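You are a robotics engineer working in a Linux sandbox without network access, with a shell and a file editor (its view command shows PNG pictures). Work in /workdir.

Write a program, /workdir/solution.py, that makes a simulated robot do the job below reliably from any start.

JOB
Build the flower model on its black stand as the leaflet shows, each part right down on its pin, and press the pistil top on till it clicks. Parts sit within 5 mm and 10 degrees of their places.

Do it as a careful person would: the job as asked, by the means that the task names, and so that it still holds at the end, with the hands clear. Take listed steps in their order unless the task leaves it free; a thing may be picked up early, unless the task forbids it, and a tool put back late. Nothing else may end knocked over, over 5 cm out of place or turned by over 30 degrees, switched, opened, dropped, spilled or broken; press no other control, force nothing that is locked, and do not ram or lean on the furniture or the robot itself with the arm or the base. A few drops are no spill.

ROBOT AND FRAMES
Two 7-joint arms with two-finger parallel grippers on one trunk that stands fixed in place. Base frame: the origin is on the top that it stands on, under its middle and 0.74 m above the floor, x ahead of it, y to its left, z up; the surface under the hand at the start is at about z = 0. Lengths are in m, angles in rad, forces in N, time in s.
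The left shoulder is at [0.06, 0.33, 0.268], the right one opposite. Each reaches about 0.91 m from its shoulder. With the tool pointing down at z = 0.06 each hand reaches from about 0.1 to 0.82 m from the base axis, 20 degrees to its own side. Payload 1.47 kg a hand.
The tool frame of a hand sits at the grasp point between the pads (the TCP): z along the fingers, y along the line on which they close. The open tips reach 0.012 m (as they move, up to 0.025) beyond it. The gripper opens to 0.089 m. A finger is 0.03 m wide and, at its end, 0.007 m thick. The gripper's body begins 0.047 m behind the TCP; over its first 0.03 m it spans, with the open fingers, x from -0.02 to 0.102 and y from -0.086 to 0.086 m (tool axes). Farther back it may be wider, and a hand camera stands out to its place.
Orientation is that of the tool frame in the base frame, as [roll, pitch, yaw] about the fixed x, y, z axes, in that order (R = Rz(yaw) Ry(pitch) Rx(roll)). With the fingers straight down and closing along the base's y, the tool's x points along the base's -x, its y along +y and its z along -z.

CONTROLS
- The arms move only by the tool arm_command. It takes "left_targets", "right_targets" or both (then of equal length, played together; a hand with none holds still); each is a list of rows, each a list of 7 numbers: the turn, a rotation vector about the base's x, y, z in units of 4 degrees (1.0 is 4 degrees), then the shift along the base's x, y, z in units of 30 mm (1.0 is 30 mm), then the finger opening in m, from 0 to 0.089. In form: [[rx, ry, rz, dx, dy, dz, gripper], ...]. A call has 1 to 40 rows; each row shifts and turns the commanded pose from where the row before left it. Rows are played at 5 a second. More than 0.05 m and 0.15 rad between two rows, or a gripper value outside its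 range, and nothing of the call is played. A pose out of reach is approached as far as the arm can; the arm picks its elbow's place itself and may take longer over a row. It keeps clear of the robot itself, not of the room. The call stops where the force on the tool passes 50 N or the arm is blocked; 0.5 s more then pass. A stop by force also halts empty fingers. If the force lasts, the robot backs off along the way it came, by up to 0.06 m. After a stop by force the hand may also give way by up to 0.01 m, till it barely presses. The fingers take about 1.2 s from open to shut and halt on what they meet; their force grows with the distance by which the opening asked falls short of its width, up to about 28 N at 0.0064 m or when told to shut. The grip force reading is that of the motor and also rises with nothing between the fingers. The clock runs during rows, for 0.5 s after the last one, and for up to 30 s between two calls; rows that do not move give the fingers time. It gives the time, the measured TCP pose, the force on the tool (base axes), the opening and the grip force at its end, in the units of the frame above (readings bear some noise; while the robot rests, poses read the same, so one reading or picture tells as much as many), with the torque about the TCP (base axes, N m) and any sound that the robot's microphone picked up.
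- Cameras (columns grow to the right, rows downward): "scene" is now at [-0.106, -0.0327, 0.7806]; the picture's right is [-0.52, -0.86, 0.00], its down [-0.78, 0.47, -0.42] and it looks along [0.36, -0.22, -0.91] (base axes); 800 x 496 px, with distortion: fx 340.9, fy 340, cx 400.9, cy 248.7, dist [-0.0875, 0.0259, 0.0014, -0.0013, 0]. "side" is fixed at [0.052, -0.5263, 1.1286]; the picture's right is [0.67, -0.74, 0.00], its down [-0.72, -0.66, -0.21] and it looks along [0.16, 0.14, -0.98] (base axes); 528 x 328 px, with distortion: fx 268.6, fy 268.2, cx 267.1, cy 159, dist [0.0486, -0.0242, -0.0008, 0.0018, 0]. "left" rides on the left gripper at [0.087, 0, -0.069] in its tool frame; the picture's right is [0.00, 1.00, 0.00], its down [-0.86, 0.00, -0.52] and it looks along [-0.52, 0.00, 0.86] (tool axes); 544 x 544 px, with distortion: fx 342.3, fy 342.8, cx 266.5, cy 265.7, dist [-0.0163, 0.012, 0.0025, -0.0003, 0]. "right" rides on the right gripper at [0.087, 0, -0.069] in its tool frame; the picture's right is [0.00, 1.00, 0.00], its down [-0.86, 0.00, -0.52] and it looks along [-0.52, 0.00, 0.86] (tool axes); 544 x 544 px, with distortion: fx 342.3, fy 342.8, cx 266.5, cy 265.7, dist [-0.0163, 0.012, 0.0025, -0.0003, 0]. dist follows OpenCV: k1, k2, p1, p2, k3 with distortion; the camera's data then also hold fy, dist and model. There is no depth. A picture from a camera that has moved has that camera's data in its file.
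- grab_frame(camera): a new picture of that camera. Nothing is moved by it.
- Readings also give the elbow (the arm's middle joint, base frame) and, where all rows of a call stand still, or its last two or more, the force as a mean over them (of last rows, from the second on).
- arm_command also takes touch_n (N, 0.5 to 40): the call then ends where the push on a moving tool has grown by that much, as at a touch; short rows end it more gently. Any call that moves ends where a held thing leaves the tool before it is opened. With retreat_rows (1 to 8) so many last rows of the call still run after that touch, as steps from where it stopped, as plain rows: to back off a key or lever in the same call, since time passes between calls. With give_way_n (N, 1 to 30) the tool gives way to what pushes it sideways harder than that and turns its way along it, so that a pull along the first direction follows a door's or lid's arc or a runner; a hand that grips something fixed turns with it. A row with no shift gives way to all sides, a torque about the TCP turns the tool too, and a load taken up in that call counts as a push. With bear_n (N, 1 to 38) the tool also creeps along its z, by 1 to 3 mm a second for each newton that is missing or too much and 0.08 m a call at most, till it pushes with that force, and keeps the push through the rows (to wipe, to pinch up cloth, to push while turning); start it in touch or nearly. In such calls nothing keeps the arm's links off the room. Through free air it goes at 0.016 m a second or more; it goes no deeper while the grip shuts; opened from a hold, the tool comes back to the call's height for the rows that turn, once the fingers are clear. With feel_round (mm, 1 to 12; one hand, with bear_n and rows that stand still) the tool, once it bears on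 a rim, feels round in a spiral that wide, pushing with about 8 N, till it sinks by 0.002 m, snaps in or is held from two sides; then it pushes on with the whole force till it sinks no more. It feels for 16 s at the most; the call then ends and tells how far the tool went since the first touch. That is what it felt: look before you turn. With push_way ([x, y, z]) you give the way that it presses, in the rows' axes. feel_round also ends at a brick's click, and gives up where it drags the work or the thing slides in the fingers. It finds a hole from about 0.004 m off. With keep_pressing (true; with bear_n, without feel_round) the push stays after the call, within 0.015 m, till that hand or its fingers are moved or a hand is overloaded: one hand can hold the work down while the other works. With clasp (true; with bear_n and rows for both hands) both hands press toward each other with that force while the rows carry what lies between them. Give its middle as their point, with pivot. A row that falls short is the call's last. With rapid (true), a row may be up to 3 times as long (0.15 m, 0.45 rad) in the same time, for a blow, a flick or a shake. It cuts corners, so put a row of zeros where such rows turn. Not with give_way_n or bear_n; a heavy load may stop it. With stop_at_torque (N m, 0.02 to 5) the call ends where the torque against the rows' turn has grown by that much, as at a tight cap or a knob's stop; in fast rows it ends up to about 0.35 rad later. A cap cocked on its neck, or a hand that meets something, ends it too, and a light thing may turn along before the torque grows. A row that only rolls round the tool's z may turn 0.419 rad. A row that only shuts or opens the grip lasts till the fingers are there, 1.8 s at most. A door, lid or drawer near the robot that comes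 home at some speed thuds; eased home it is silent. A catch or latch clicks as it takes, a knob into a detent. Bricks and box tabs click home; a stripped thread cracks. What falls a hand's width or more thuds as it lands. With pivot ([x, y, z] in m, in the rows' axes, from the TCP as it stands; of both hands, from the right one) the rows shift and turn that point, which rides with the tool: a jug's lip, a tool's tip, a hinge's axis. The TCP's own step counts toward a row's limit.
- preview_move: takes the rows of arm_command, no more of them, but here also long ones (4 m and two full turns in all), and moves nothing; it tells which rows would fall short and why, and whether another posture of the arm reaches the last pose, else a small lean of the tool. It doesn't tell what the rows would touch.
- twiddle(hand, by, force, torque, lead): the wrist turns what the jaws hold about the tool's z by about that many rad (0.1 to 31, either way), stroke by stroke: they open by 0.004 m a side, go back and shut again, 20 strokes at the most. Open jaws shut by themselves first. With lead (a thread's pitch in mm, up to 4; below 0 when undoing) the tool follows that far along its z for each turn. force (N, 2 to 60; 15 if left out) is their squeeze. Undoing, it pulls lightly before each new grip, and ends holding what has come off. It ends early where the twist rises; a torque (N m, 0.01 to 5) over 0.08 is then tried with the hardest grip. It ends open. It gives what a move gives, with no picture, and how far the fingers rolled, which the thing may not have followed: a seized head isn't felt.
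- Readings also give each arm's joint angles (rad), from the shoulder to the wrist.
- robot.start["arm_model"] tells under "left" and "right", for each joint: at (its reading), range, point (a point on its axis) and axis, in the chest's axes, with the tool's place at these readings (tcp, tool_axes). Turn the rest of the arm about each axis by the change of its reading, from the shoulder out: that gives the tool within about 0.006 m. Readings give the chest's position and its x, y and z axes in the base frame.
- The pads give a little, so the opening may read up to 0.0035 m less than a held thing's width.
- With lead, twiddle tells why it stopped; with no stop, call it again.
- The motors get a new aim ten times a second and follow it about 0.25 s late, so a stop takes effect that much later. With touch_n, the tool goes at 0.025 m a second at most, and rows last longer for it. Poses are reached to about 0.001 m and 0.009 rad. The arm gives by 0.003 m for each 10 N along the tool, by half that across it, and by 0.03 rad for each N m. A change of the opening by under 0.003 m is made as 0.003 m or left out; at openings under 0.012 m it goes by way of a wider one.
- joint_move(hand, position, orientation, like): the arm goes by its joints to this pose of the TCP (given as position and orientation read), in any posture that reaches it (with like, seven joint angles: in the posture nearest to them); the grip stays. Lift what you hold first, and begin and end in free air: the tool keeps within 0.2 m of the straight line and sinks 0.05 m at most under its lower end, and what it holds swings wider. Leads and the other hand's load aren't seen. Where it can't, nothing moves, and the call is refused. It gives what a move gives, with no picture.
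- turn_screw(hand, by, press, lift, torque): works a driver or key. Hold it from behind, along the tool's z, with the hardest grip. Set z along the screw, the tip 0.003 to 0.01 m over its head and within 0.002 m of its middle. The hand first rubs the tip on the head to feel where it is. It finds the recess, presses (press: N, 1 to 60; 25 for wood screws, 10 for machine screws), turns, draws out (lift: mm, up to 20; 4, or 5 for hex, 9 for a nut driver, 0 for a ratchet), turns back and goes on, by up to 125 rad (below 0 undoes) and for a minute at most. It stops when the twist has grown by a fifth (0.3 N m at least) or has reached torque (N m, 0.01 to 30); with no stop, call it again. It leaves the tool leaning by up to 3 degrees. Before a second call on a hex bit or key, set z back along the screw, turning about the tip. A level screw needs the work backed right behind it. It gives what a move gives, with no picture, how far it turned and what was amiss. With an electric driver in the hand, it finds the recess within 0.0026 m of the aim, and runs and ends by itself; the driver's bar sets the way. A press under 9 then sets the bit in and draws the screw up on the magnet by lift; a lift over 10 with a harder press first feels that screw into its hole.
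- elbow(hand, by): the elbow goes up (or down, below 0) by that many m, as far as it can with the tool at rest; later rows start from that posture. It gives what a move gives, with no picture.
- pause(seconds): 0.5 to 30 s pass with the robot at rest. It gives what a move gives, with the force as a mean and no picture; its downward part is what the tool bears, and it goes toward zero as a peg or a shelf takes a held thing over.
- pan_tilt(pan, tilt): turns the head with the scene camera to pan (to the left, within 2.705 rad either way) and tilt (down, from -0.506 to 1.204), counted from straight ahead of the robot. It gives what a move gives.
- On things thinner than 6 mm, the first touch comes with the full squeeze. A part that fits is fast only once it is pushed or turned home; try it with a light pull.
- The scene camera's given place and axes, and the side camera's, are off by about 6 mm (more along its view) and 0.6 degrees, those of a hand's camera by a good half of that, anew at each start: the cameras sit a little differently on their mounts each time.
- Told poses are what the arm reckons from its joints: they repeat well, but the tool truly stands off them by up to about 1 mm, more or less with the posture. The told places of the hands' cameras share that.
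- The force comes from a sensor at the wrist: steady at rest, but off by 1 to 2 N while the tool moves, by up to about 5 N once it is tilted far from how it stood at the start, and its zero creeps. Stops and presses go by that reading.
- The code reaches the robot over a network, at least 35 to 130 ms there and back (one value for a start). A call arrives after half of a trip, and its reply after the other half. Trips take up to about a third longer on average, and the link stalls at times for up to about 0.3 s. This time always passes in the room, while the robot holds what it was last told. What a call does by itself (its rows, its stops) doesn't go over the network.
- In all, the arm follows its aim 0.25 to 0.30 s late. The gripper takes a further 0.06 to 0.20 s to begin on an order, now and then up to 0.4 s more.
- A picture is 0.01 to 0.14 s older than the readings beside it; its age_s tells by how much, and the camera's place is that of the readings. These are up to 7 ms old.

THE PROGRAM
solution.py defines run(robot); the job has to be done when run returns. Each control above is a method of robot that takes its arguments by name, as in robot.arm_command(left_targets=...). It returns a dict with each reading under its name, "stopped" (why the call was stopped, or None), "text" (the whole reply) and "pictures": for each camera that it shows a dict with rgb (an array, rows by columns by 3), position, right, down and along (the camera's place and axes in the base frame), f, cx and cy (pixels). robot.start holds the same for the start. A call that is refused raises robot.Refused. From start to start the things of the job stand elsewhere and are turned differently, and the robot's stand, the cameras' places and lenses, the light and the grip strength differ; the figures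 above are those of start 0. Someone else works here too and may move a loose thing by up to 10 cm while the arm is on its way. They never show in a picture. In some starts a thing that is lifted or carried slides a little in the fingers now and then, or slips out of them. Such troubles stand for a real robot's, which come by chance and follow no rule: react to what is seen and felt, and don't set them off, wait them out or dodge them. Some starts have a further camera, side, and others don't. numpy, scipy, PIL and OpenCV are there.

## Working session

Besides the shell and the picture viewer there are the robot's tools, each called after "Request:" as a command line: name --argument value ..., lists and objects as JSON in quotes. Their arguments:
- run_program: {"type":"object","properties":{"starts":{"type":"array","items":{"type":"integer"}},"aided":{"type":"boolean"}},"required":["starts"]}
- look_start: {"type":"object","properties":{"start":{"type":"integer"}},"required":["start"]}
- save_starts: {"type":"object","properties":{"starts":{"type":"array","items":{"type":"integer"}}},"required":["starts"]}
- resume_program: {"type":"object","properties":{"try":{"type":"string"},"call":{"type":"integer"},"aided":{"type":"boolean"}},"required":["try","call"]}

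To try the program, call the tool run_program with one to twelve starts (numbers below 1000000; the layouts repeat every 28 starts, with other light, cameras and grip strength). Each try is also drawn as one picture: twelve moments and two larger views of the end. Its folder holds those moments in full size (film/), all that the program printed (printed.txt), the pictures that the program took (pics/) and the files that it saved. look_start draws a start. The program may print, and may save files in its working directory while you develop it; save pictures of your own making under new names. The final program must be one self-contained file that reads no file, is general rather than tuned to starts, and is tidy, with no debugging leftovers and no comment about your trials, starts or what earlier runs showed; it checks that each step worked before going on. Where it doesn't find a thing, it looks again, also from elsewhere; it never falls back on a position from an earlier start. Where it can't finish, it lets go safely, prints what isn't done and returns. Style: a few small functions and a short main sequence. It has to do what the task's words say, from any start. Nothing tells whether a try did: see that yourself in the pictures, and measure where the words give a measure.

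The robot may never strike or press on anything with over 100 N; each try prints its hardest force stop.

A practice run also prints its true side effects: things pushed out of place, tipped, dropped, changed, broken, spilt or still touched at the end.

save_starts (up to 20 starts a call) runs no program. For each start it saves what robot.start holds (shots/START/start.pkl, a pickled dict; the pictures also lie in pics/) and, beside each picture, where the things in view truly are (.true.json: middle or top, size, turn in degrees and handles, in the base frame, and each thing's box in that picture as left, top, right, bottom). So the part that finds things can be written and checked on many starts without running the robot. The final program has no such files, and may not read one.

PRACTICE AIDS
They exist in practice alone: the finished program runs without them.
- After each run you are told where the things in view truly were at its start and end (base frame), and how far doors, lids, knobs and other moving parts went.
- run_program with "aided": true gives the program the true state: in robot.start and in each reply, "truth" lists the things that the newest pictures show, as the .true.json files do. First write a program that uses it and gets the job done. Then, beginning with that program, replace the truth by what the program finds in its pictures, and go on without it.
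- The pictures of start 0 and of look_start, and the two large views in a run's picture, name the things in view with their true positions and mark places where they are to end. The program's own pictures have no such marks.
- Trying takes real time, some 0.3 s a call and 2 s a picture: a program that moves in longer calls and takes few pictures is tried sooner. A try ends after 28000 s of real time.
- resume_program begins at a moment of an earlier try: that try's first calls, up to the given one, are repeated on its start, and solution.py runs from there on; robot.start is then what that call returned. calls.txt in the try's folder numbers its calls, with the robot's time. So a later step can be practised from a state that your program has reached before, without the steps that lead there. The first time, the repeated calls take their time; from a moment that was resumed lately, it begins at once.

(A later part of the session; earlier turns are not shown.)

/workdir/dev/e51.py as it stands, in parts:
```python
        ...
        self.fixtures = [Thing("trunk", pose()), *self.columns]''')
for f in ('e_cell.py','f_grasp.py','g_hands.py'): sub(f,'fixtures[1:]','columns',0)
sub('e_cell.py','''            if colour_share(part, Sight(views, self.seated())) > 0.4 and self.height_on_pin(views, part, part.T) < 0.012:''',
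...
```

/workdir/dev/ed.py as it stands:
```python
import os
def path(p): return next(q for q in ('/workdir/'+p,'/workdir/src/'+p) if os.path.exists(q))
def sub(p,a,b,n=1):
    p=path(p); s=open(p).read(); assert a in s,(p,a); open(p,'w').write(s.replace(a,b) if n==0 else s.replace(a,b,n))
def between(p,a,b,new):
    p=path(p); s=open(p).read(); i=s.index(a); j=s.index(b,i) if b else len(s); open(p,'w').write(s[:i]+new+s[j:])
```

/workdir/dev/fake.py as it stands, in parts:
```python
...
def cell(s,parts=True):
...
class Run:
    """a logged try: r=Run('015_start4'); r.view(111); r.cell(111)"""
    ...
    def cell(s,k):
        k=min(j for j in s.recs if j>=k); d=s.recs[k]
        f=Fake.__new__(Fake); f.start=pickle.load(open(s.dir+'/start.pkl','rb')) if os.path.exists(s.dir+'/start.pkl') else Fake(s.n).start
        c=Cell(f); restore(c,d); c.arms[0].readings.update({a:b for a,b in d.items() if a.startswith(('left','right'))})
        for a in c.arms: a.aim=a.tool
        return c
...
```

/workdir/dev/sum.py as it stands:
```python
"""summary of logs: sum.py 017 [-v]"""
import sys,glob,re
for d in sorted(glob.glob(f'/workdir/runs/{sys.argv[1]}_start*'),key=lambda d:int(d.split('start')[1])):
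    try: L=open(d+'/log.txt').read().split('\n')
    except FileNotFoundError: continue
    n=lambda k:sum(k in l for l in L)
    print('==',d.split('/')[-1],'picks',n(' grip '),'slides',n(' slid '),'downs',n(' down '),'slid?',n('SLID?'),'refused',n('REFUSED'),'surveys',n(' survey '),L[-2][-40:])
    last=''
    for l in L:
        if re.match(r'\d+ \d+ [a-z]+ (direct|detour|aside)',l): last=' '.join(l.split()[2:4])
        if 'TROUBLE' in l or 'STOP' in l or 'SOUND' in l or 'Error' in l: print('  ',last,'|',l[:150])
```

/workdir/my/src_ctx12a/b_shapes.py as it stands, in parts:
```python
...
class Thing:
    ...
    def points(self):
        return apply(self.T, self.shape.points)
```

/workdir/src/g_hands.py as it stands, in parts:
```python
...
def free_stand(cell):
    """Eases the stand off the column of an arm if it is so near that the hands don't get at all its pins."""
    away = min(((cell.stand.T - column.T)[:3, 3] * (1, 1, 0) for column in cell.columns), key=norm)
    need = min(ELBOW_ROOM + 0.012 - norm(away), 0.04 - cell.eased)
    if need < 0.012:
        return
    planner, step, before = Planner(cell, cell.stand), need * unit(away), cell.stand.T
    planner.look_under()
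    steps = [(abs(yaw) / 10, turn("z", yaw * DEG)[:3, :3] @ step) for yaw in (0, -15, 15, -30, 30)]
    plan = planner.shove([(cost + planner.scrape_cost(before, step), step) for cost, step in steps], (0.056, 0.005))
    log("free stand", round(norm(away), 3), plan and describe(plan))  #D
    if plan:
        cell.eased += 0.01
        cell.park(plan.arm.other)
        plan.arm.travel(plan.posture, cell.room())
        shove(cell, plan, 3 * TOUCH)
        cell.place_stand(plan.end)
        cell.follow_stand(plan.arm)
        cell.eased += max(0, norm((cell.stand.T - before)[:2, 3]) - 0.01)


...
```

```bash
cd /workdir/dev; cat > e52.py <<'EOF'
from ed import *
sub('g_hands.py','''    if plan:
        cell.eased += 0.01
''','''    cell.eased += 0.01
    if plan:
''')
EOF
PYTHONPATH=. python e52.py; cd ..; sed -n '/^def free_stand/,/^def make_room/p' src/g_hands.py; dev/build.sh dev/xlog.py
```

```text
def free_stand(cell):
    """Eases the stand off the column of an arm if it is so near that the hands don't get at all its pins."""
    away = min(((cell.stand.T - column.T)[:3, 3] * (1, 1, 0) for column in cell.columns), key=norm)
    need = min(ELBOW_ROOM + 0.012 - norm(away), 0.04 - cell.eased)
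    if need < 0.012:
        return
    planner, step, before = Planner(cell, cell.stand), need * unit(away), cell.stand.T
    planner.look_under()
    steps = [(abs(yaw) / 10, turn("z", yaw * DEG)[:3, :3] @ step) for yaw in (0, -15, 15, -30, 30)]
    plan = planner.shove([(cost + planner.scrape_cost(before, step), step) for cost, step in steps], (0.056, 0.005))
    log("free stand", round(norm(away), 3), plan and describe(plan))  #D
    cell.eased += 0.01
    if plan:
        cell.park(plan.arm.other)
        plan.arm.travel(plan.posture, cell.room())
        shove(cell, plan, 3 * TOUCH)
        cell.place_stand(plan.end)
        cell.follow_stand(plan.arm)
        cell.eased += max(0, norm((cell.stand.T - before)[:2, 3]) - 0.01)


def make_room(cell, kind):
```

Request:
run_program --starts '[78,82,56,59,62,65,68,73,76]'

```text
start 78: the program ran to its end; ended at 1754 s after 717 calls; force stops 0; side effects: none; picture: runs/032_start78/film.png
truly, at the start (base frame, m): flower model stand middle [0.251, -0.244, 0.058], turned -90.0 degrees; model leaf middle [0.291, 0.132, 0.029], turned 0.0 degrees; model leaf middle [0.284, -0.633, 0.029], turned 0.0 degrees; narrow sepal middle [0.149, -0.459, 0.01], turned -1.0 degrees; model petal middle [0.157, 0.176, 0.011], turned 46.0 degrees; stamen middle [0.323, -0.441, 0.042], turned -90.0 degrees; narrow sepal middle [0.466, -0.479, 0.016], turned 4.0 degrees; model petal middle [0.177, 0.05, 0.036], turned 0.0 degrees; stamen middle [0.323, -0.48, 0.042], turned -90.0 degrees; narrow sepal middle [0.51, -0.552, 0.01], turned 130.0 degrees; model petal middle [0.177, -0.033, 0.036], turned 0.0 degrees; stamen middle [0.323, -0.519, 0.042], turned -90.0 degrees; narrow sepal middle [0.186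, -0.67, 0.01], turned -108.0 degrees; model petal middle [0.292, 0.049, 0.036], turned 0.0 degrees; stamen middle [0.323, -0.558, 0.042], turned -90.0 degrees; narrow sepal middle [0.421, -0.721, 0.01], turned -174.0 degrees
truly, at the end (base frame, m): flower model stand middle [0.185, -0.19, 0.058], turned -88.0 degrees; model leaf middle [0.103, -0.091, 0.039], turned 130.0 degrees; model leaf middle [0.042, -0.598, 0.009], turned 0.0 degrees; narrow sepal middle [0.149, -0.459, 0.01], turned -1.0 degrees; model petal middle [0.157, 0.176, 0.011], turned 46.0 degrees; stamen middle [0.323, -0.441, 0.042], turned -90.0 degrees; narrow sepal middle [0.466, -0.479, 0.016], turned 4.0 degrees; model petal middle [0.177, 0.05, 0.036], turned 0.0 degrees; stamen middle [0.323, -0.48, 0.042], turned -90.0 degrees; narrow sepal middle [0.51, -0.552, 0.01], turned 130.0 degrees; model petal middle [0.4, -0.149, 0.005], turned 46.0 degrees; stamen middle [0.323, -0.519, 0.042], turned -90.0 degrees; narrow sepal middle [0.186, -0.67, 0.01], turned -108.0 degrees; model petal middle [0.292, 0.049, 0.036], turned 0.0 degrees; stamen middle [0.323, -0.558, 0.042], turned -90.0 degrees; narrow sepal middle [0.421, -0.721, 0.01], turned -174.0 degrees
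Not done: 1 of the leaf parts.
Not done: 5 of the sepal parts.
Not done: 1 of the cup parts.
Not done: 1 of the core parts.
Not done: 1 of the pistil parts.
Not done: 5 of the stamen parts.
Not done: 5 of the petal parts.
Not done: the pistil top hasn't clicked.

start 82: the program ran to its end; ended at 1397 s after 774 calls; force stops 0; side effects: none; picture: runs/032_start82/film.png
truly, at the start (base frame, m): flower model stand middle [0.285, -0.236, 0.058], turned -87.0 degrees; model leaf middle [0.298, 0.125, 0.029], turned -9.0 degrees; model leaf middle [0.283, -0.633, 0.029], turned 0.0 degrees; narrow sepal middle [0.44, -0.127, 0.01], turned 113.0 degrees; model petal middle [0.169, 0.185, 0.011], turned 105.0 degrees; stamen middle [0.323, -0.441, 0.042], turned -90.0 degrees; narrow sepal middle [0.333, -0.715, 0.01], turned -13.0 degrees; model petal middle [0.173, 0.06, 0.036], turned -9.0 degrees; stamen middle [0.323, -0.48, 0.042], turned -90.0 degrees; narrow sepal middle [0.439, -0.291, 0.01], turned -149.0 degrees; model petal middle [0.161, -0.022, 0.036], turned -9.0 degrees; stamen middle [0.323, -0.519, 0.042], turned -90.0 degrees; narrow sepal middle [0.512, -0.58, 0.01], turned -67.0 degrees; model petal middle [0.287, 0.042, 0.036], turned -9.0 degrees; stamen middle [0.323, -0.558, 0.042], turned -90.0 degrees; narrow sepal middle [0.408, -0.643, 0.027], turned 0.0 degrees
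truly, at the end (base frame, m): flower model stand middle [0.285, -0.236, 0.058], turned -87.0 degrees; model leaf middle [0.202, -0.138, 0.039], turned 131.0 degrees; model leaf middle [0.21, -0.341, 0.039], turned -125.0 degrees; narrow sepal middle [0.253, -0.153, 0.088], turned 111.0 degrees; model petal middle [0.213, -0.294, 0.107], turned -141.0 degrees; stamen middle [0.309, -0.217, 0.112], turned 88.0 degrees; narrow sepal middle [0.359, -0.285, 0.088], turned -33.0 degrees; model petal middle [0.317, -0.322, 0.106], turned -69.0 degrees; stamen middle [0.274, -0.207, 0.112], turned 164.0 degrees; narrow sepal middle [0.355, -0.181, 0.088], turned 39.0 degrees; model petal middle [0.309, -0.148, 0.107], turned 74.0 degrees; stamen middle [0.254, -0.237, 0.112], turned -129.0 degrees; narrow sepal middle [0.196, -0.24, 0.088], turned -177.0 degrees; model petal middle [0.209, -0.185, 0.106], turned 146.0 degrees; stamen middle [0.277, -0.266, 0.112], turned -54.0 degrees; narrow sepal middle [0.261, -0.322, 0.088], turned -105.0 degrees

start 56: the program ran to its end; ended at 2101 s after 1071 calls; force stops 0; side effects: none; picture: runs/032_start56/film.png
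truly, at the start (base frame, m): flower model stand middle [0.367, -0.257, 0.058], turned 82.0 degrees; model leaf middle [0.383, 0.127, 0.014], turned 123.0 degrees; model leaf middle [0.093, -0.551, 0.009], turned -3.0 degrees; narrow sepal middle [0.449, -0.422, 0.016], turned -7.0 degrees; model petal middle [0.131, 0.108, 0.005], turned -33.0 degrees; stamen middle [0.338, -0.433, 0.042], turned -88.0 degrees; narrow sepal middle [0.425, -0.485, 0.027], turned 2.0 degrees; model petal middle [0.283, 0.004, 0.036], turned 4.0 degrees; stamen middle [0.339, -0.472, 0.042], turned -88.0 degrees; narrow sepal middle [0.437, -0.576, 0.02], turned 142.0 degrees; model petal middle [0.289, -0.079, 0.036], turned 4.0 degrees; stamen middle [0.34, -0.511, 0.042], turned -88.0 degrees; narrow sepal middle [0.175, -0.664, 0.01], turned 37.0 degrees; model petal middle [0.398, 0.012, 0.036], turned 4.0 degrees; stamen middle [0.341, -0.55, 0.042], turned -88.0 degrees; narrow sepal middle [0.427, -0.675, 0.016], turned -119.0 degrees
truly, at the end (base frame, m): flower model stand middle [0.367, -0.257, 0.058], turned 82.0 degrees; model leaf middle [0.432, -0.368, 0.039], turned -60.0 degrees; model leaf middle [0.46, -0.168, 0.039], turned 44.0 degrees; narrow sepal middle [0.456, -0.27, 0.088], turned -8.0 degrees; model petal middle [0.433, -0.32, 0.107], turned -44.0 degrees; stamen middle [0.34, -0.272, 0.112], turned -104.0 degrees; narrow sepal middle [0.407, -0.177, 0.088], turned 64.0 degrees; model petal middle [0.327, -0.339, 0.106], turned -116.0 degrees; stamen middle [0.373, -0.287, 0.112], turned -26.0 degrees; narrow sepal middle [0.288, -0.299, 0.088], turned -152.0 degrees; model petal middle [0.277, -0.245, 0.106], turned 172.0 degrees; stamen middle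 [0.398, -0.261, 0.112], turned 40.0 degrees; narrow sepal middle [0.303, -0.195, 0.088], turned 136.0 degrees; model petal middle [0.448, -0.214, 0.106], turned 28.0 degrees; stamen middle [0.345, -0.235, 0.112], turned 33.0 degrees; narrow sepal middle [0.383, -0.345, 0.088], turned -80.0 degrees

start 59: the program ran to its end; ended at 1508 s after 805 calls; force stops 0; side effects: none; picture: runs/032_start59/film.png
truly, at the start (base frame, m): flower model stand middle [0.325, -0.435, 0.058], turned 171.0 degrees; model leaf middle [0.494, 0.027, 0.009], turned 36.0 degrees; model leaf middle [0.283, -0.833, 0.029], turned 0.0 degrees; narrow sepal middle [0.193, -0.898, 0.01], turned -21.0 degrees; model petal middle [0.275, -0.05, 0.011], turned 102.0 degrees; stamen middle [0.323, -0.641, 0.042], turned -90.0 degrees; narrow sepal middle [0.379, -0.589, 0.01], turned 21.0 degrees; model petal middle [0.043, -0.202, 0.005], turned 122.0 degrees; stamen middle [0.323, -0.68, 0.042], turned -90.0 degrees; narrow sepal middle [0.11, -0.468, 0.01], turned 105.0 degrees; model petal middle [0.278, -0.258, 0.036], turned 0.0 degrees; stamen middle [0.323, -0.719, 0.042], turned -90.0 degrees; narrow sepal middle [0.583, -0.709, 0.01], turned 69.0 degrees; model petal middle [0.393, -0.175, 0.036], turned 0.0 degrees; stamen middle [0.323, -0.758, 0.042], turned -90.0 degrees; narrow sepal middle [0.079, -0.596, 0.01], turned -123.0 degrees
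truly, at the end (base frame, m): flower model stand middle [0.325, -0.435, 0.058], turned 171.0 degrees; model leaf middle [0.238, -0.342, 0.039], turned 133.0 degrees; model leaf middle [0.438, -0.373, 0.039], turned 29.0 degrees; narrow sepal middle [0.262, -0.499, 0.088], turned -135.0 degrees; model petal middle [0.235, -0.45, 0.107], turned -171.0 degrees; stamen middle [0.339, -0.463, 0.112], turned -14.0 degrees; narrow sepal middle [0.365, -0.515, 0.088], turned -64.0 degrees; model petal middle [0.284, -0.354, 0.106], turned 117.0 degrees; stamen middle [0.356, -0.431, 0.112], turned 60.0 degrees; narrow sepal middle [0.414, -0.422, 0.088], turned 9.0 degrees; model petal middle [0.311, -0.526, 0.106], turned -99.0 degrees; stamen middle [0.33, -0.405, 0.112], turned 131.0 degrees; narrow sepal middle [0.246, -0.395, 0.088], turned 153.0 degrees; model petal middle [0.39, -0.371, 0.106], turned 45.0 degrees; stamen middle [0.298, -0.421, 0.112], turned -158.0 degrees; narrow sepal middle [0.339, -0.347, 0.088], turned 81.0 degrees

start 62: the program ran to its end; ended at 1976 s after 1073 calls; force stops 0; side effects: none; picture: runs/032_start62/film.png
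truly, at the start (base frame, m): flower model stand middle [0.309, -0.392, 0.058], turned -85.0 degrees; model leaf middle [0.335, -0.008, 0.013], turned -118.0 degrees; model leaf middle [0.063, -0.788, 0.009], turned 147.0 degrees; narrow sepal middle [0.253, -0.832, 0.016], turned -135.0 degrees; model petal middle [0.155, -0.021, 0.011], turned 168.0 degrees; stamen middle [0.273, -0.591, 0.042], turned -90.0 degrees; narrow sepal middle [0.056, -0.653, 0.01], turned -176.0 degrees; model petal middle [0.212, -0.134, 0.036], turned 5.0 degrees; stamen middle [0.273, -0.63, 0.042], turned -90.0 degrees; narrow sepal middle [0.459, -0.785, 0.01], turned 168.0 degrees; model petal middle [0.219, -0.217, 0.036], turned 5.0 degrees; stamen middle [0.273, -0.669, 0.042], turned -90.0 degrees; narrow sepal middle [0.403, -0.652, 0.016], turned -4.0 degrees; model petal middle [0.327, -0.124, 0.036], turned 5.0 degrees; stamen middle [0.273, -0.708, 0.042], turned -90.0 degrees; narrow sepal middle [0.386, -0.736, 0.02], turned 68.0 degrees
truly, at the end (base frame, m): flower model stand middle [0.309, -0.392, 0.058], turned -85.0 degrees; model leaf middle [0.239, -0.499, 0.039], turned -123.0 degrees; model leaf middle [0.221, -0.298, 0.039], turned 133.0 degrees; narrow sepal middle [0.385, -0.437, 0.088], turned -31.0 degrees; model petal middle [0.23, -0.344, 0.106], turned 149.0 degrees; stamen middle [0.332, -0.371, 0.112], turned 93.0 degrees; narrow sepal middle [0.22, -0.399, 0.088], turned -175.0 degrees; model petal middle [0.24, -0.452, 0.106], turned -139.0 degrees; stamen middle [0.297, -0.363, 0.112], turned 163.0 degrees; narrow sepal middle [0.289, -0.479, 0.088], turned -103.0 degrees; model petal middle [0.329, -0.302, 0.107], turned 77.0 degrees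; stamen middle [0.278, -0.394, 0.112], turned -120.0 degrees; narrow sepal middle [0.376, -0.333, 0.088], turned 41.0 degrees; model petal middle [0.345, -0.476, 0.107], turned -67.0 degrees; stamen middle [0.335, -0.408, 0.112], turned -145.0 degrees; narrow sepal middle [0.274, -0.309, 0.088], turned 113.0 degrees

start 65: the program ran to its end; ended at 3598 s after 1719 calls; force stops 0; side effects: none; picture: runs/032_start65/film.png
truly, at the start (base frame, m): flower model stand middle [0.347, -0.191, 0.058], turned 5.0 degrees; model leaf middle [0.45, 0.264, 0.009], turned -110.0 degrees; model leaf middle [0.24, -0.531, 0.014], turned 6.0 degrees; narrow sepal middle [0.172, -0.148, 0.01], turned -31.0 degrees; model petal middle [0.211, 0.251, 0.01], turned -21.0 degrees; stamen middle [0.323, -0.341, 0.042], turned -90.0 degrees; narrow sepal middle [0.511, -0.37, 0.01], turned -73.0 degrees; model petal middle [0.251, 0.115, 0.036], turned 5.0 degrees; stamen middle [0.323, -0.38, 0.042], turned -90.0 degrees; narrow sepal middle [0.414, -0.583, 0.012], turned 135.0 degrees; model petal middle [0.233, -0.013, 0.011], turned -118.0 degrees; stamen middle [0.323, -0.419, 0.042], turned -90.0 degrees; narrow sepal middle [0.094, -0.212, 0.01], turned 154.0 degrees; model petal middle [0.366, 0.126, 0.036], turned 5.0 degrees; stamen middle [0.323, -0.458, 0.042], turned -90.0 degrees; narrow sepal middle [0.314, -0.605, 0.01], turned 6.0 degrees
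truly, at the end (base frame, m): flower model stand middle [0.347, -0.191, 0.058], turned 5.0 degrees; model leaf middle [0.253, -0.278, 0.039], turned -137.0 degrees; model leaf middle [0.454, -0.262, 0.039], turned -33.0 degrees; narrow sepal middle [0.289, -0.123, 0.088], turned 131.0 degrees; model petal middle [0.682, 0.096, 0.007], turned 179.0 degrees; stamen middle [0.35, -0.222, 0.112], turned -34.0 degrees; narrow sepal middle [0.394, -0.115, 0.088], turned 59.0 degrees; model petal middle [0.3, -0.269, 0.107], turned -121.0 degrees; stamen middle [0.327, -0.167, 0.112], turned -176.0 degrees; narrow sepal middle [0.434, -0.212, 0.088], turned -14.0 degrees; model petal middle [0.34, -0.1, 0.106], turned 95.0 degrees; stamen middle [0.319, -0.203, 0.112], turned -101.0 degrees; narrow sepal middle [0.354, -0.28, 0.088], turned -85.0 degrees; model petal middle [0.258, -0.17, 0.106], turned 167.0 degrees; stamen middle [0.377, -0.198, 0.112], turned 35.0 degrees; narrow sepal middle [0.265, -0.226, 0.088], turned -157.0 degrees
Not done: 1 of the petal parts.

start 68: the program ran to its end; ended at 1735 s after 924 calls; force stops 0; side effects: none; picture: runs/032_start68/film.png
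truly, at the start (base frame, m): flower model stand middle [0.318, 0.051, 0.058], turned -178.0 degrees; model leaf middle [0.367, 0.478, 0.029], turned -5.0 degrees; model leaf middle [0.241, -0.328, 0.009], turned 110.0 degrees; narrow sepal middle [0.271, -0.228, 0.02], turned 29.0 degrees; model petal middle [0.254, 0.489, 0.036], turned -5.0 degrees; stamen middle [0.331, -0.111, 0.042], turned -89.0 degrees; narrow sepal middle [0.418, -0.164, 0.027], turned 1.0 degrees; model petal middle [0.246, 0.406, 0.036], turned -5.0 degrees; stamen middle [0.332, -0.15, 0.042], turned -89.0 degrees; narrow sepal middle [0.377, -0.32, 0.014], turned 88.0 degrees; model petal middle [0.184, 0.274, 0.011], turned -169.0 degrees; stamen middle [0.333, -0.189, 0.042], turned -89.0 degrees; narrow sepal middle [0.42, -0.248, 0.02], turned -82.0 degrees; model petal middle [0.361, 0.395, 0.036], turned -5.0 degrees; stamen middle [0.334, -0.228, 0.042], turned -89.0 degrees; narrow sepal middle [0.093, -0.027, 0.01], turned -141.0 degrees
truly, at the end (base frame, m): flower model stand middle [0.318, 0.051, 0.058], turned -178.0 degrees; model leaf middle [0.417, 0.133, 0.039], turned 40.0 degrees; model leaf middle [0.214, 0.127, 0.039], turned 144.0 degrees; narrow sepal middle [0.315, 0.14, 0.088], turned 92.0 degrees; model petal middle [0.262, 0.123, 0.107], turned 128.0 degrees; stamen middle [0.337, 0.027, 0.112], turned -2.0 degrees; narrow sepal middle [0.373, -0.02, 0.088], turned -52.0 degrees; model petal middle [0.369, 0.126, 0.106], turned 56.0 degrees; stamen middle [0.347, 0.061, 0.112], turned 76.0 degrees; narrow sepal middle [0.268, -0.023, 0.088], turned -124.0 degrees; model petal middle [0.232, 0.019, 0.107], turned -160.0 degrees; stamen middle [0.3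, 0.025, 0.112], turned 22.0 degrees; narrow sepal middle [0.232, 0.076, 0.088], turned 164.0 degrees; model petal middle [0.406, 0.025, 0.106], turned -16.0 degrees; stamen middle [0.317, 0.082, 0.112], turned 138.0 degrees; narrow sepal middle [0.402, 0.081, 0.088], turned 20.0 degrees

start 73: the program ran to its end; ended at 1530 s after 837 calls; force stops 0; side effects: none; picture: runs/032_start73/film.png
truly, at the start (base frame, m): flower model stand middle [0.338, -0.335, 0.058], turned 93.0 degrees; model leaf middle [0.488, 0.087, 0.009], turned -86.0 degrees; model leaf middle [0.298, -0.764, 0.013], turned 94.0 degrees; narrow sepal middle [0.395, -0.666, 0.02], turned -141.0 degrees; model petal middle [0.255, 0.04, 0.01], turned -21.0 degrees; stamen middle [0.323, -0.541, 0.042], turned -90.0 degrees; narrow sepal middle [0.528, -0.709, 0.01], turned -175.0 degrees; model petal middle [0.126, -0.116, 0.005], turned 59.0 degrees; stamen middle [0.323, -0.58, 0.042], turned -90.0 degrees; narrow sepal middle [0.16, -0.442, 0.01], turned -165.0 degrees; model petal middle [0.279, -0.164, 0.036], turned -2.0 degrees; stamen middle [0.323, -0.619, 0.042], turned -90.0 degrees; narrow sepal middle [0.382, -0.797, 0.016], turned -89.0 degrees; model petal middle [0.397, -0.085, 0.036], turned -2.0 degrees; stamen middle [0.323, -0.658, 0.042], turned -90.0 degrees; narrow sepal middle [0.142, -0.516, 0.01], turned -3.0 degrees
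truly, at the end (base frame, m): flower model stand middle [0.338, -0.335, 0.058], turned 93.0 degrees; model leaf middle [0.412, -0.229, 0.039], turned 55.0 degrees; model leaf middle [0.423, -0.431, 0.039], turned -49.0 degrees; narrow sepal middle [0.361, -0.248, 0.088], turned 75.0 degrees; model petal middle [0.315, -0.423, 0.106], turned -105.0 degrees; stamen middle [0.314, -0.354, 0.112], turned -95.0 degrees; narrow sepal middle [0.427, -0.33, 0.088], turned 3.0 degrees; model petal middle [0.247, -0.34, 0.106], turned -177.0 degrees; stamen middle [0.35, -0.364, 0.112], turned -16.0 degrees; narrow sepal middle [0.269, -0.391, 0.088], turned -141.0 degrees; model petal middle [0.409, -0.277, 0.107], turned 39.0 degrees; stamen middle [0.369, -0.333, 0.112], turned 46.0 degrees; narrow sepal middle [0.263, -0.287, 0.088], turned 147.0 degrees; model petal middle [0.305, -0.25, 0.106], turned 111.0 degrees; stamen middle [0.346, -0.305, 0.112], turned 121.0 degrees; narrow sepal middle [0.371, -0.418, 0.088], turned -69.0 degrees

start 76: the program ran to its end; ended at 1419 s after 746 calls; force stops 0; side effects: none; picture: runs/032_start76/film.png
truly, at the start (base frame, m): flower model stand middle [0.315, -0.36, 0.058], turned -90.0 degrees; model leaf middle [0.37, 0.052, 0.019], turned -7.0 degrees; model leaf middle [0.289, -0.726, 0.029], turned 0.0 degrees; narrow sepal middle [0.154, -0.496, 0.01], turned 90.0 degrees; model petal middle [0.134, -0.168, 0.005], turned -81.0 degrees; stamen middle [0.329, -0.534, 0.042], turned -90.0 degrees; narrow sepal middle [0.418, -0.592, 0.02], turned -166.0 degrees; model petal middle [0.297, -0.061, 0.036], turned -3.0 degrees; stamen middle [0.329, -0.573, 0.042], turned -90.0 degrees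; narrow sepal middle [0.243, -0.535, 0.014], turned 2.0 degrees; model petal middle [0.293, -0.143, 0.036], turned -3.0 degrees; stamen middle [0.329, -0.612, 0.042], turned -90.0 degrees; narrow sepal middle [0.053, -0.646, 0.01], turned -162.0 degrees; model petal middle [0.412, -0.066, 0.036], turned -3.0 degrees; stamen middle [0.329, -0.651, 0.042], turned -90.0 degrees; narrow sepal middle [0.392, -0.733, 0.02], turned 148.0 degrees
truly, at the end (base frame, m): flower model stand middle [0.315, -0.36, 0.058], turned -90.0 degrees; model leaf middle [0.236, -0.259, 0.039], turned 128.0 degrees; model leaf middle [0.236, -0.461, 0.039], turned -128.0 degrees; narrow sepal middle [0.288, -0.275, 0.088], turned 108.0 degrees; model petal middle [0.344, -0.447, 0.107], turned -72.0 degrees; stamen middle [0.341, -0.341, 0.112], turned 92.0 degrees; narrow sepal middle [0.226, -0.36, 0.088], turned -180.0 degrees; model petal middle [0.344, -0.273, 0.106], turned 72.0 degrees; stamen middle [0.306, -0.331, 0.112], turned 159.0 degrees; narrow sepal middle [0.388, -0.308, 0.088], turned 36.0 degrees; model petal middle [0.407, -0.36, 0.106], turned 0.0 degrees; stamen middle [0.284, -0.36, 0.112], turned -131.0 degrees; narrow sepal middle [0.388, -0.412, 0.088], turned -36.0 degrees; model petal middle [0.241, -0.306, 0.106], turned 144.0 degrees; stamen middle [0.306, -0.389, 0.112], turned -51.0 degrees; narrow sepal middle [0.288, -0.445, 0.088], turned -108.0 degrees
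```

```bash
cd /workdir; python dev/sum.py 032 | grep -v "SOUND snap" | cut -c1-140; cut -c1-150 runs/032_start78/log.txt | head -120
```

```text
== 032_start56 picks 29 slides 22 downs 7 slid? 6 refused 6 surveys 2 1071 2101 END real 2747 cpu 309
   leaf detour | 106 212 TROUBLE no free way for the right arm
   leaf detour | 217 471   STOP arm_command stopped in row 7 (left hand): the held thing left the tool; the commanded pose is now the measur
   leaf detour | 221 477 TROUBLE a leaf didn't come along
   stamen direct | 676 1353   SOUND thud
   stamen direct | 676 1353   STOP joint_move stopped (right hand): the held thing left the tool; the commanded pose is now the measured one
   stamen direct | 676 1353 TROUBLE the right arm was stopped on its way
   stamen direct | 678 1355 TROUBLE a stamen has slipped out
== 032_start59 picks 23 slides 26 downs 3 slid? 9 refused 12 surveys 1 805 1508 END real 2072 cpu 214
== 032_start62 picks 29 slides 45 downs 8 slid? 18 refused 12 surveys 1 1073 1976 END real 2847 cpu 267
   cup direct | 332 607 TROUBLE the fingers missed a cup
   core direct | 414 805   STOP arm_command stopped in row 3 (right hand): it sank and bears again, or is held from two sides; the commanded
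   stamen direct | 628 1170 TROUBLE the stamen doesn't go onto its pin
   stamen direct | 674 1261 TROUBLE the stamen doesn't go onto its pin
   stamen direct | 766 1397 TROUBLE the stamen doesn't go onto its pin
== 032_start65 picks 39 slides 19 downs 18 slid? 22 refused 16 surveys 10 1719 3598 END real 4557 cpu 788
   leaf direct | 143 310   SOUND thud, thud
   leaf direct | 143 310   STOP joint_move stopped (left hand): the held thing left the tool; the commanded pose is now the measured one
   leaf direct | 145 314 TROUBLE a leaf has slipped out
   leaf direct | 376 830 TROUBLE no way to take a leaf
   leaf direct | 511 1153   SOUND thud
   leaf direct | 511 1153   STOP arm_command stopped in row 2 (right hand): the held thing left the tool; the commanded pose is now the meas
   leaf direct | 519 1164 TROUBLE no way to take a leaf
   petal direct | 1365 2939   SOUND thud
   petal direct | 1365 2939   STOP joint_move stopped (right hand): the held thing left the tool; the commanded pose is now the measured one
   petal direct | 1365 2939 TROUBLE the right arm was stopped on its way
   petal direct | 1367 2941 TROUBLE a petal has slipped out
   petal direct | 1473 3149 TROUBLE a petal is missing
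   petal direct | 1522 3226 TROUBLE a petal is missing
   petal direct | 1571 3309 TROUBLE a petal is missing
   petal direct | 1619 3399 TROUBLE a petal is missing
   petal direct | 1668 3494 TROUBLE a petal is missing
   petal direct | 1717 3580 TROUBLE a petal is missing
== 032_start68 picks 25 slides 20 downs 4 slid? 2 refused 11 surveys 2 924 1735 END real 2252 cpu 212
   pistil detour | 379 722 TROUBLE the right arm doesn't take that way
   pistil detour | 400 756 TROUBLE the right arm doesn't take that way
   stamen direct | 580 1104   SOUND thud
   stamen direct | 580 1104   STOP joint_move stopped (right hand): the held thing left the tool; the commanded pose is now the measured one
   stamen direct | 580 1104 TROUBLE the right arm was stopped on its way
   stamen direct | 582 1106 TROUBLE a stamen has slipped out
== 032_start73 picks 24 slides 24 downs 4 slid? 0 refused 9 surveys 1 837 1530 END real 2011 cpu 167
== 032_start76 picks 22 slides 20 downs 2 slid? 1 refused 12 surveys 1 746 1419 END real 1900 cpu 150
== 032_start78 picks 16 slides 1 downs 14 slid? 5 refused 8 surveys 5 717 1754 END real 3306 cpu 1520
   leaf direct | 255 618 TROUBLE no way to take a leaf
   leaf direct | 382 934 TROUBLE no way to take a leaf
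   leaf direct | 511 1264 TROUBLE no way to take a leaf
   leaf direct | 576 1421   STOP arm_command stopped in row 4 (right hand): the held thing left the tool; the commanded pose is now the meas
   leaf direct | 607 1485   STOP arm_command stopped in row 4 (right hand): the held thing left the tool; the commanded pose is now the meas
   leaf direct | 630 1532   SOUND thud
   leaf direct | 630 1532   STOP joint_move stopped (right hand): the held thing left the tool; the commanded pose is now the measured one
   leaf direct | 630 1532 TROUBLE the right arm was stopped on its way
   leaf direct | 632 1534 TROUBLE a leaf has slipped out
== 032_start82 picks 22 slides 22 downs 2 slid? 0 refused 16 surveys 1 774 1397 END real 1897 cpu 150
39 47 survey [250.5 -245.   0.2][-0.1 -0. -0.1] cup75 sep73 lea72 sta70 sep70 pet69 sta68 sta68 pet67 sta66 pet66 sta66 sep65 lea64 pet63 pis62 pet59 
39 47 free stand 0.209 l w0+0 tip[-85, -47, 61] lean 20/20 to [0.29, -0.23]
45 97   ASTRAY [-2.8 -4.9  5. ] clock: 96.8 | left_position: [0.2104, -0.2702, 0.089] | left_orientation: [3.133, 0.36, 1.042] | left_ft_force: [-2.2,
45 97   shoved [40.4 14.3  5. ] [43.2 19.3] open 0.0 F[-2.2 -8.9  2.5] 
47 101   ASTRAY [ 2.9  5.8 -3.9] clock: 100.6 | left_position: [0.2298, -0.2323, 0.1908] | left_orientation: [3.138, 0.347, 1.047] | left_ft_force: [-
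57 114 follow [185. -189.7  1.4][0. -0.2 1.9]
57 114 leaf direct [0.29, 0.13, 0.03] r w45+11 tip[33, 0, 24] lean 1/0 to [0.13, -0.12]
64 135   inspect leaf 2 0.69 moved [ 0.2 -0.1 -1.3] tilt 2
64 135   plan r w45+11 tip[36, 0, 22] lean 10/12 to [0.13, -0.12]
68 142   before 0.72 0.98 [0.  0.1 -0.3][-0. -0.2 -0.1] v68
71 148   grip 45.3 open 45.9 F[-0.4 -0.2  0.3] 
74 152   held 0.61 [-0.1 0.4 -1.3][-0.9 -1. -1.2] open 45.9 v74
76 155   REFUSED joint_move 1.26
77 155   REFUSED joint_move 0.63
81 159   held 0.55 [-0.2 0.3 0.1][0.1 0.9 -0.2] open 45.9 v81
81 159   stand 0.46 371 [0.8 -0.5 -1.5][0. -0.  0.1]
81 159   to leaf [-54.  70.] lean 11
83 164   held 0.55 [-0.2 -0.4 0.6][-0.2 0.2 0.2] open 45.9 v83
83 164   stand 0.45 131 [0.5 0.2 -0.5][-0.  0.  0.2]
83 164   try [0. 0.]
87 172   slid -0.4 off [ 0.1 -0.2] open 45.9 F[-0.8  0.3  3.5] 
88 172   stand 0.15 27 [0.2 0. 0. ][-0. -0. -0.]
88 172   on pin 0.52 [-0.8 -0.1 1.4][-0.6 1. -0.1] leaf 264 v88
92 178   stand 0.41 280 [0.1 -0.5 0.1][0. -0.1 -0.2]
92 178   on pin 0.61 [-0.6 -0.1 1.7][0.2 1. 0.4] leaf 208 v91
92 178 leaf clear [0.28, -0.63, 0.03] r w45+11 tip[47, 0, 24] lean 11/6 to [-0.0, -0.59]
100 221   inspect leaf 2 0.61 moved [0.8 0.2 0.3] tilt 1
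100 221   plan r w45+11 tip[47, 0, 24] lean 11/6 to [-0.0, -0.59]
104 228   before 0.71 1.0 [0.1 0.2 0.2][0.  0.2 -0.1] v104
107 234   grip 45.3 open 46.2 F[-0.3 -0.4  0.3] 
110 238   held 0.56 [0.1 0.7 -0.9][0.4 -0.3 -0.5] open 46.2 v110
112 240   held 0.52 [0.3 0. -0.3][-0. -0.3 -0.1] open 46.2 v112
112 240   stand 0.0 0 [0. 0. 0.][0. 0. 0.]
114 248   down [0.2 -0.2 -0. ][-0.1 -0.3 -0.1] open 46.2 F[-0.1 -0.2  0.6] stop
123 259   inspect leaf 2 0.7 moved [-0.   0.1 -0.4] tilt 18
123 259 petal clear [0.18, -0.03, 0.04] l w13+11 tip[-15, 0, 11] lean 15/44 to [0.36, -0.19]
129 300   inspect petal 2 0.58 moved [0.2 0.3 0.3] tilt 3
129 300   plan r w13+11 tip[-15, 0, 11] lean 15/44 to [0.36, -0.19]
136 318   before 0.48 0.8 [-0.3 0. -0.1][-0.  0.2 -0. ] v136
139 323   grip 12.5 open 12.2 F[-0.1 -0.1  0. ] 
142 327   held 0.39 [0. -0.2 0.4][-0.1 0.6 -0. ] open 12.2 v142
142 327   SLID? 0.48 [1.1 -0.3 -1.3][-1.4 1.3 -1.7] 130
145 337   held 0.31 [-1.  0.2 0.3][0.3 2.3 0.2] open 12.2 v145
145 337   SLID? 0.33 [-0.7 0.6 -0.2][2.3 2.7 2.5] 131
145 337   SLID? 0.31 [-0.7 0.6 -0.2][2.1 2.5 2.6] 85
145 337   stand 0.52 634 [-1.1 -0.  0.5][0. -0.1 -0.1]
147 348   down [-0.3 0.  0.2][0.2 0.1 -0.1] open 12.2 F[-0.3 -0.1  0.8] stop
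156 360   inspect petal 2 0.69 moved [-0.4  0.6 -0.9] tilt 32
156 360 leaf clear [0.04, -0.59, 0.01] r w45+11 tip[47, 0, 24] lean 6/6 to [0.3, -0.33]
158 394   DEVIATION [0.25, 0.0, -0.26, 0.0, 0.01, -0.0, -0.01] [-0.59, 0.04, -0.02, 2.22, -0.31, 1.54, -0.13]
164 402   inspect leaf 2 0.62 moved [-0.2  0.1 -0.1] tilt 17
164 402   plan r w45+11 tip[47, 0, 24] lean 6/6 to [0.3, -0.33]
171 414   before 0.66 1.0 [-0.1 -0.5 0.7][-0.  0.5 0.4] v171
174 420   grip 45.3 open 45.6 F[-0.5 -0.3  0.4] 
177 424   held 0.51 [-0.  0.4 -0.2][1.4 -0.7 0.7] open 45.6 v177
181 430   held 0.54 [0.1 -0. -0.2][-0.3 0.  0.1] open 45.6 v181
181 430   stand 0.44 11 [-0.5 0.5 0.2][0. 0. -0.]
183 438   down [-0. -0.3 0.3][-0.1 0.  0. ] open 45.6 F[-0.4 -0.4  0.4] stop
191 450   inspect leaf 2 0.7 moved [ 0.1  0.3 -0.7] tilt 18
191 450 core clear [0.4, -0.27, 0.01] r w19+11 tip[0, 0, 9] lean 1/0 to [0.44, 0.09]
195 484   inspect core 2 0.49 moved [ 1.1 -0.6  0.8] tilt 0
195 484   plan r w19+11 tip[0, 0, 9] lean 0/0 to [0.44, 0.09]
199 494   before 0.51 0.98 [-0.8 -0.2 -0.5][-0.6 0.3 -0.3] v199
202 499   grip 19.0 open 20.4 F[-0.2 -0.3  0.1] 
205 504   held 0.47 [0.1 0.1 0.1][0.5 -0.1 -0.1] open 20.4 v205
209 509   REFUSED joint_move 0.88
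210 509   REFUSED joint_move 0.47
214 513   REFUSED joint_move 1.44
217 517   held 0.57 [0. -0.1 0. ][-0.4 -0. -0.1] open 19.0 v217
217 517   stand 0.0 0 [0. 0. 0.][0. 0. 0.]
219 525   down [-0. -0.2 -0.6][-0.1 -0.1 -0.2] open 19.0 F[-0.3 -0.6  2. ] 
227 539   inspect core 2 0.6 moved [-0.5 -0.   0.7] tilt 0
227 539 leaf clear [0.34, -0.33, 0.01] r w45+11 tip[47, 0, 24] lean 6/6 to [-0.0, -0.59]
232 576   inspect leaf 2 0.66 moved [-0.8  0.2 -0.1] tilt 18
232 576   plan r w45+11 tip[47, 0, 24] lean 6/6 to [-0.0, -0.59]
236 584   before 0.7 1.0 [0.1 0.1 0.1][0. 0.1 0.1] v236
239 590   grip 45.3 open 45.6 F[-0.2 -0.7  0.1] 
242 594   held 0.54 [0.8 -0. -0.1][0.4 -0.4 0.4] open 45.6 v242
244 597   held 0.51 [0.2 0. -0.2][0.2 -0.2 -0. ] open 45.6 v244
244 597   stand 0.0 0 [0. 0. 0.][0. 0. 0.]
246 605   down [-0.1 -0.1 0.5][0.1 0.1 -0.1] open 45.6 F[-0.3 -0.5  0.1] stop
255 618   inspect leaf 2 0.7 moved [ 0.3 -0.1 -0.6] tilt 18
255 618 TROUBLE no way to take a leaf
299 705   stand 0.46 3548 [0.6 -0.1 -0.7][-0. -0.  0.1]
299 705   on pin 0.63 [-1.1 -0.  1.7][0.7 1.7 0.5] leaf 661 v293
299 705 survey [184.9 -189.7  0. ][0. 0. 1.9] sep72 pet71 pet71 sta70 sep69 sta69 cor68 sta66 cup66 sta66 pis65 pet64 sep64 sta63 pet63 pet62 sep59 le
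299 705 leaf clear [0.04, -0.59, 0.01] r w45+11 tip[47, 0, 24] lean 6/6 to [0.34, -0.31]
306 746   inspect leaf 2 0.69 moved [0.8 0.6 2.1] tilt 18
306 746   plan r w45+11 tip[47, 0, 24] lean 6/6 to [0.34, -0.31]
310 753   before 0.65 1.0 [0.3 0.1 -0. ][0.3 0.1 0.2] v310
313 759   grip 45.3 open 45.9 F[-0.1 -0.4 -0.3] 
316 764   held 0.53 [1.7 0.7 -1.5][0.4 -1.6 -0.5] open 45.9 v316
318 766   held 0.53 [-1.3 0.  1.4][0.1 1. 0.3] open 45.9 v318
318 766   stand 0.36 8 [-0.4 0.3 0.2][0. 0. -0.]
320 774   down [-0.4 -0.3 0.6][-0.  0.1 0.4] open 45.9 F[-0.5 -0.3 -0.1] stop
328 786   inspect leaf 2 0.62 moved [-0.1  0.3 -1.2] tilt 18
328 786 leaf clear [0.38, -0.31, 0.01] r w45+11 tip[47, 0, 24] lean 6/6 to [-0.0, -0.59]
332 818   inspect leaf 2 0.59 moved [ 0.3 -0.7  0.6] tilt 18
332 818   plan r w45+11 tip[47, 0, 24] lean 6/6 to [-0.0, -0.59]
336 827   before 0.68 1.0 [0.2 0.4 0. ][0.2 -0.1 -0.1] v336
339 833   grip 45.3 open 45.9 F[-0.6 -0.3 -0.2] 
342 837   held 0.54 [0.1 0.2 -0.4][-0.5 -0.4 -0.5] open 45.9 v342
344 839   held 0.53 [0.1 0. 0.1][-0. -0. -0.2] open 45.9 v344
344 839   stand 0.0 0 [0. 0. 0.][0. 0. -0.]
346 848   down [-0.2 -0.2 0.3][-0. -0. -0.3] open 45.9 F[-0.4 -0.5 -0.3] stop
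355 860   inspect leaf 2 0.7 moved [ 0.  -0.2 -0.7] tilt 18
355 860 leaf clear [0.04, -0.59, 0.01] r w45+11 tip[47, 0, 24] lean 6/6 to [0.34, -0.31]
360 894   inspect leaf 2 0.68 moved [-0.1  0.1  0.1] tilt 18
360 894   plan r w45+11 tip[47, 0, 24] lean 6/6 to [0.34, -0.31]
364 902   before 0.65 1.0 [0. -0.1 0.3][0.2 0.3 0.1] v364
367 907   grip 45.3 open 45.9 F[-0.5 -0.5 -0.6] 
370 912   held 0.5 [0.3 0.3 0.1][0.4 -0.9 -0.1] open 45.9 v370
372 914   held 0.53 [0.1 -0. -0.2][-0.  0.1 0.3] open 45.9 v372
372 914   stand 0.32 7 [-0.5 0.3 0.2][0. 0. -0.]
374 922   down [-0.3 -0.9 0.1][-0.1 -0.1 0.2] open 45.9 F[-0.6 -0.6 -0.8] stop
382 934   inspect leaf 2 0.62 moved [-0.2  0.1 -0.4] tilt 18
382 934 TROUBLE no way to take a leaf
427 1027   stand 0.46 3569 [0.4 0.3 -0.2][0.  0. -0.1]
427 1027   on pin 0.61 [-0.9 0.  1.8][0.9 1.4 0.5] leaf 660 v421
427 1027 survey [184.7 -190.   0. ][0. 0. 1.9] sep76 pet75 pet69 cor67 lea67 pet66 sep65 sep65 sta64 cup64 sta63 sta62 pet62 pis61 sta60 sep60 sta59 p
```

```bash
cd /workdir; grep -n "survey" runs/032_start65/log.txt | cut -c1-110 | tail -7; sed -n '/^def patch/,/^def /p;/^def find_parts/,/^def /p' src/c_wsearch.py; grep -n "TABLE\|0\.6[0-9]\|0\.7" src/c_wsearch.py src/c_vision.py | cut -c1-160; grep -c follow runs/029*/log.txt runs/030*/log.txt | grep -v ":0"; cd dev; python - <<'EOF'
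from fake import *
r=Run('032_start65'); ks=[k for k in sorted(r.recs) if 1367<k<1425]
print([(k,r.recs[k]['hand'][0],np.round(r.recs[k][r.recs[k]['hand']+'_position'][:2],2).tolist()) for k in ks])
c=r.cell(1500); print([(t.kind,t.points.min(0).round(2).tolist(),t.points.max(0).round(2).tolist()) for t in c.things[:4]], c.arms[0].wall)
EOF
```

```text
155:564 1225 survey [347.2 -190.9  0. ][0.  0. 94.5] sep78 cup71 sep70 pet69 sep68 pet67 pet66 pet65 sep64 sta
587:1416 3018 survey [347. -191.6  0. ][0.  0. 94.6] pet64
637:1522 3226 survey [347. -191.3  0. ][0.  0. 94.7] 
658:1571 3309 survey [347. -191.4  0. ][0.  0. 94.6] 
679:1619 3399 survey [347.2 -191.3  0. ][0.  0. 94.6] 
700:1668 3494 survey [347.1 -191.6  0. ][0.  0. 94.6] 
721:1717 3580 survey [347. -191.4  0. ][0.  0. 94.6] 
def patch(middle, height):
    """A level square of cells around a point."""
    return grid(*np.arange(-45, 46) * CELL + middle[:2, None], [height]).reshape(91, 91, 3)


def colour_field(views, points, names, known=()):
def find_parts(views, known, wanted, area=TABLE):
    """Finds as many as it can of the wanted parts (a list of kinds) on a level area, the likeliest spots first."""
    found, spots, floor = [], area.reshape(-1, 3) + (0, 0, 0.02), area[0, 0, 2]
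    for colour, heights, radius in (("pink", range(20, 62, 7), 27), ("yellow", (8, 18, 60, 66), 7),
                                    ("green", range(8, 45, 5), 14), ("pale", (14, 22, 32), 10)):
        kinds, offers = [kind for kind in wanted if COLOURS[kind] == colour], []
        if not kinds:
            continue
        tops = [colour_field(views, area + (0, 0, z * MM), [colour], known + found) for z in heights]
        if radius > 10:
            lure = 1.5 * cv2.GaussianBlur(ramp(np.max(tops, axis=0), 0, 0.6), (0, 0), radius / 10).ravel()
        else:
            lure = np.max([np.minimum(stand_out(top, circle(radius), width=1 + radius // 5), 1.5 * top + 0.7)
                           for top in tops], axis=0).ravel()
        for _ in range(len(kinds) + 10):
            sure = [thing for thing in offers if thing.worth > SURE]
            if lure.max() < 0.3 or not lacking(kinds, sure):
                break
            spot = spots[lure.argmax()]
            lure[norm(spots - spot) < 0.018] = 0
            thing = max((find_part(kind, views, spot, floor, known + found + sure) for kind in sorted(set(kinds))),
                        key=lambda thing: thing.worth)
            if thing.worth > 0.2:
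                offers.append(thing)
            if thing.worth > SURE:
                lure[cKDTree(thing.points[:, :2]).query(spots[:, :2], distance_upper_bound=0.01)[0] < 1] = 0
        found += choose(offers, kinds, found)
    return found


def choose(offers, wanted, found=()):
src/c_wsearch.py:15:TABLE = grid(np.arange(-0.06, 0.68, CELL), np.arange(-1.05, 0.8, CELL), [0]).reshape(185, -1, 3)
src/c_wsearch.py:62:    tops = [colour_field(views, TABLE + (0, 0, z * MM), names, known) for names, z, _ in marks]
src/c_wsearch.py:65:    return pose(p=TABLE[i, j]) @ turn("z", yaws[k] * DEG)
src/c_wsearch.py:91:    ahead, left = np.moveaxis(TABLE[..., :2] - stand.T[:2, 3], -1, 0)
src/c_wsearch.py:167:        for scale in (1, 0.7, 0.4):
src/c_wsearch.py:190:    return sight.support(thing.shape, thing.T) * (0.5 * ramp(contrast, 0, 0.15) + 0.5 * ramp(contrast, 0, 0.7))
src/c_wsearch.py:196:    aim = np.array([0, 0, np.sign(axis[2])]) if abs(axis[2]) > 0.7 else unit(axis * (1, 1, 0))
src/c_wsearch.py:225:def find_parts(views, known, wanted, area=TABLE):
src/c_wsearch.py:237:            lure = np.max([np.minimum(stand_out(top, circle(radius), width=1 + radius // 5), 1.5 * top + 0.7)
src/c_vision.py:92:        rgb = cv2.GaussianBlur(self.rgb.astype(np.float32), (0, 0), 0.7)
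src/c_vision.py:100:                        "pale": ramp(a + b, 0.1, 0.21) * ramp(a - b, 0.3, 0.2) * ramp(light, 0.45, 0.65),
src/c_vision.py:101:                        "dark": ramp(light, 0.65, 0.45) * ramp(b, 0.1, 0.2),
runs/030_start22/log.txt:1
[(1371, 'r', [0.43, -0.72]), (1373, 'r', [0.2, -0.75]), (1375, 'r', [0.2, -0.56]), (1377, 'r', [0.41, -0.52]), (1379, 'r', [0.39, -0.34]), (1381, 'r', [0.27, -0.34]), (1383, 'r', [0.2, -0.18]), (1385, 'r', [0.41, -0.22]), (1390, 'l', [0.41, 0.05]), (1392, 'l', [0.19, 0.03]), (1394, 'l', [0.2, 0.2]), (1396, 'l', [0.41, 0.24]), (1398, 'l', [0.39, 0.42]), (1400, 'l', [0.25, 0.43]), (1402, 'l', [0.13, 0.6]), (1404, 'l', [0.38, 0.6]), (1407, 'r', [0.37, -0.27]), (1410, 'r', [0.33, -0.12]), (1413, 'r', [0.44, -0.16]), (1416, 'r', [0.28, -0.19]), (1419, 'r', [0.35, 0.03]), (1423, 'r', [0.44, 0.01])]
[('stand', [0.25, -0.29, 0.0], [0.45, -0.09, 0.12]), ('left board', [0.18, -0.02, -0.0], [0.44, 0.26, 0.03]), ('right board', [0.22, -0.57, -0.0], [0.45, -0.32, 0.03]), ('leaflet', [0.48, -0.28, -0.0], [0.65, 0.15, 0.26])] 0.7087286919320754
```

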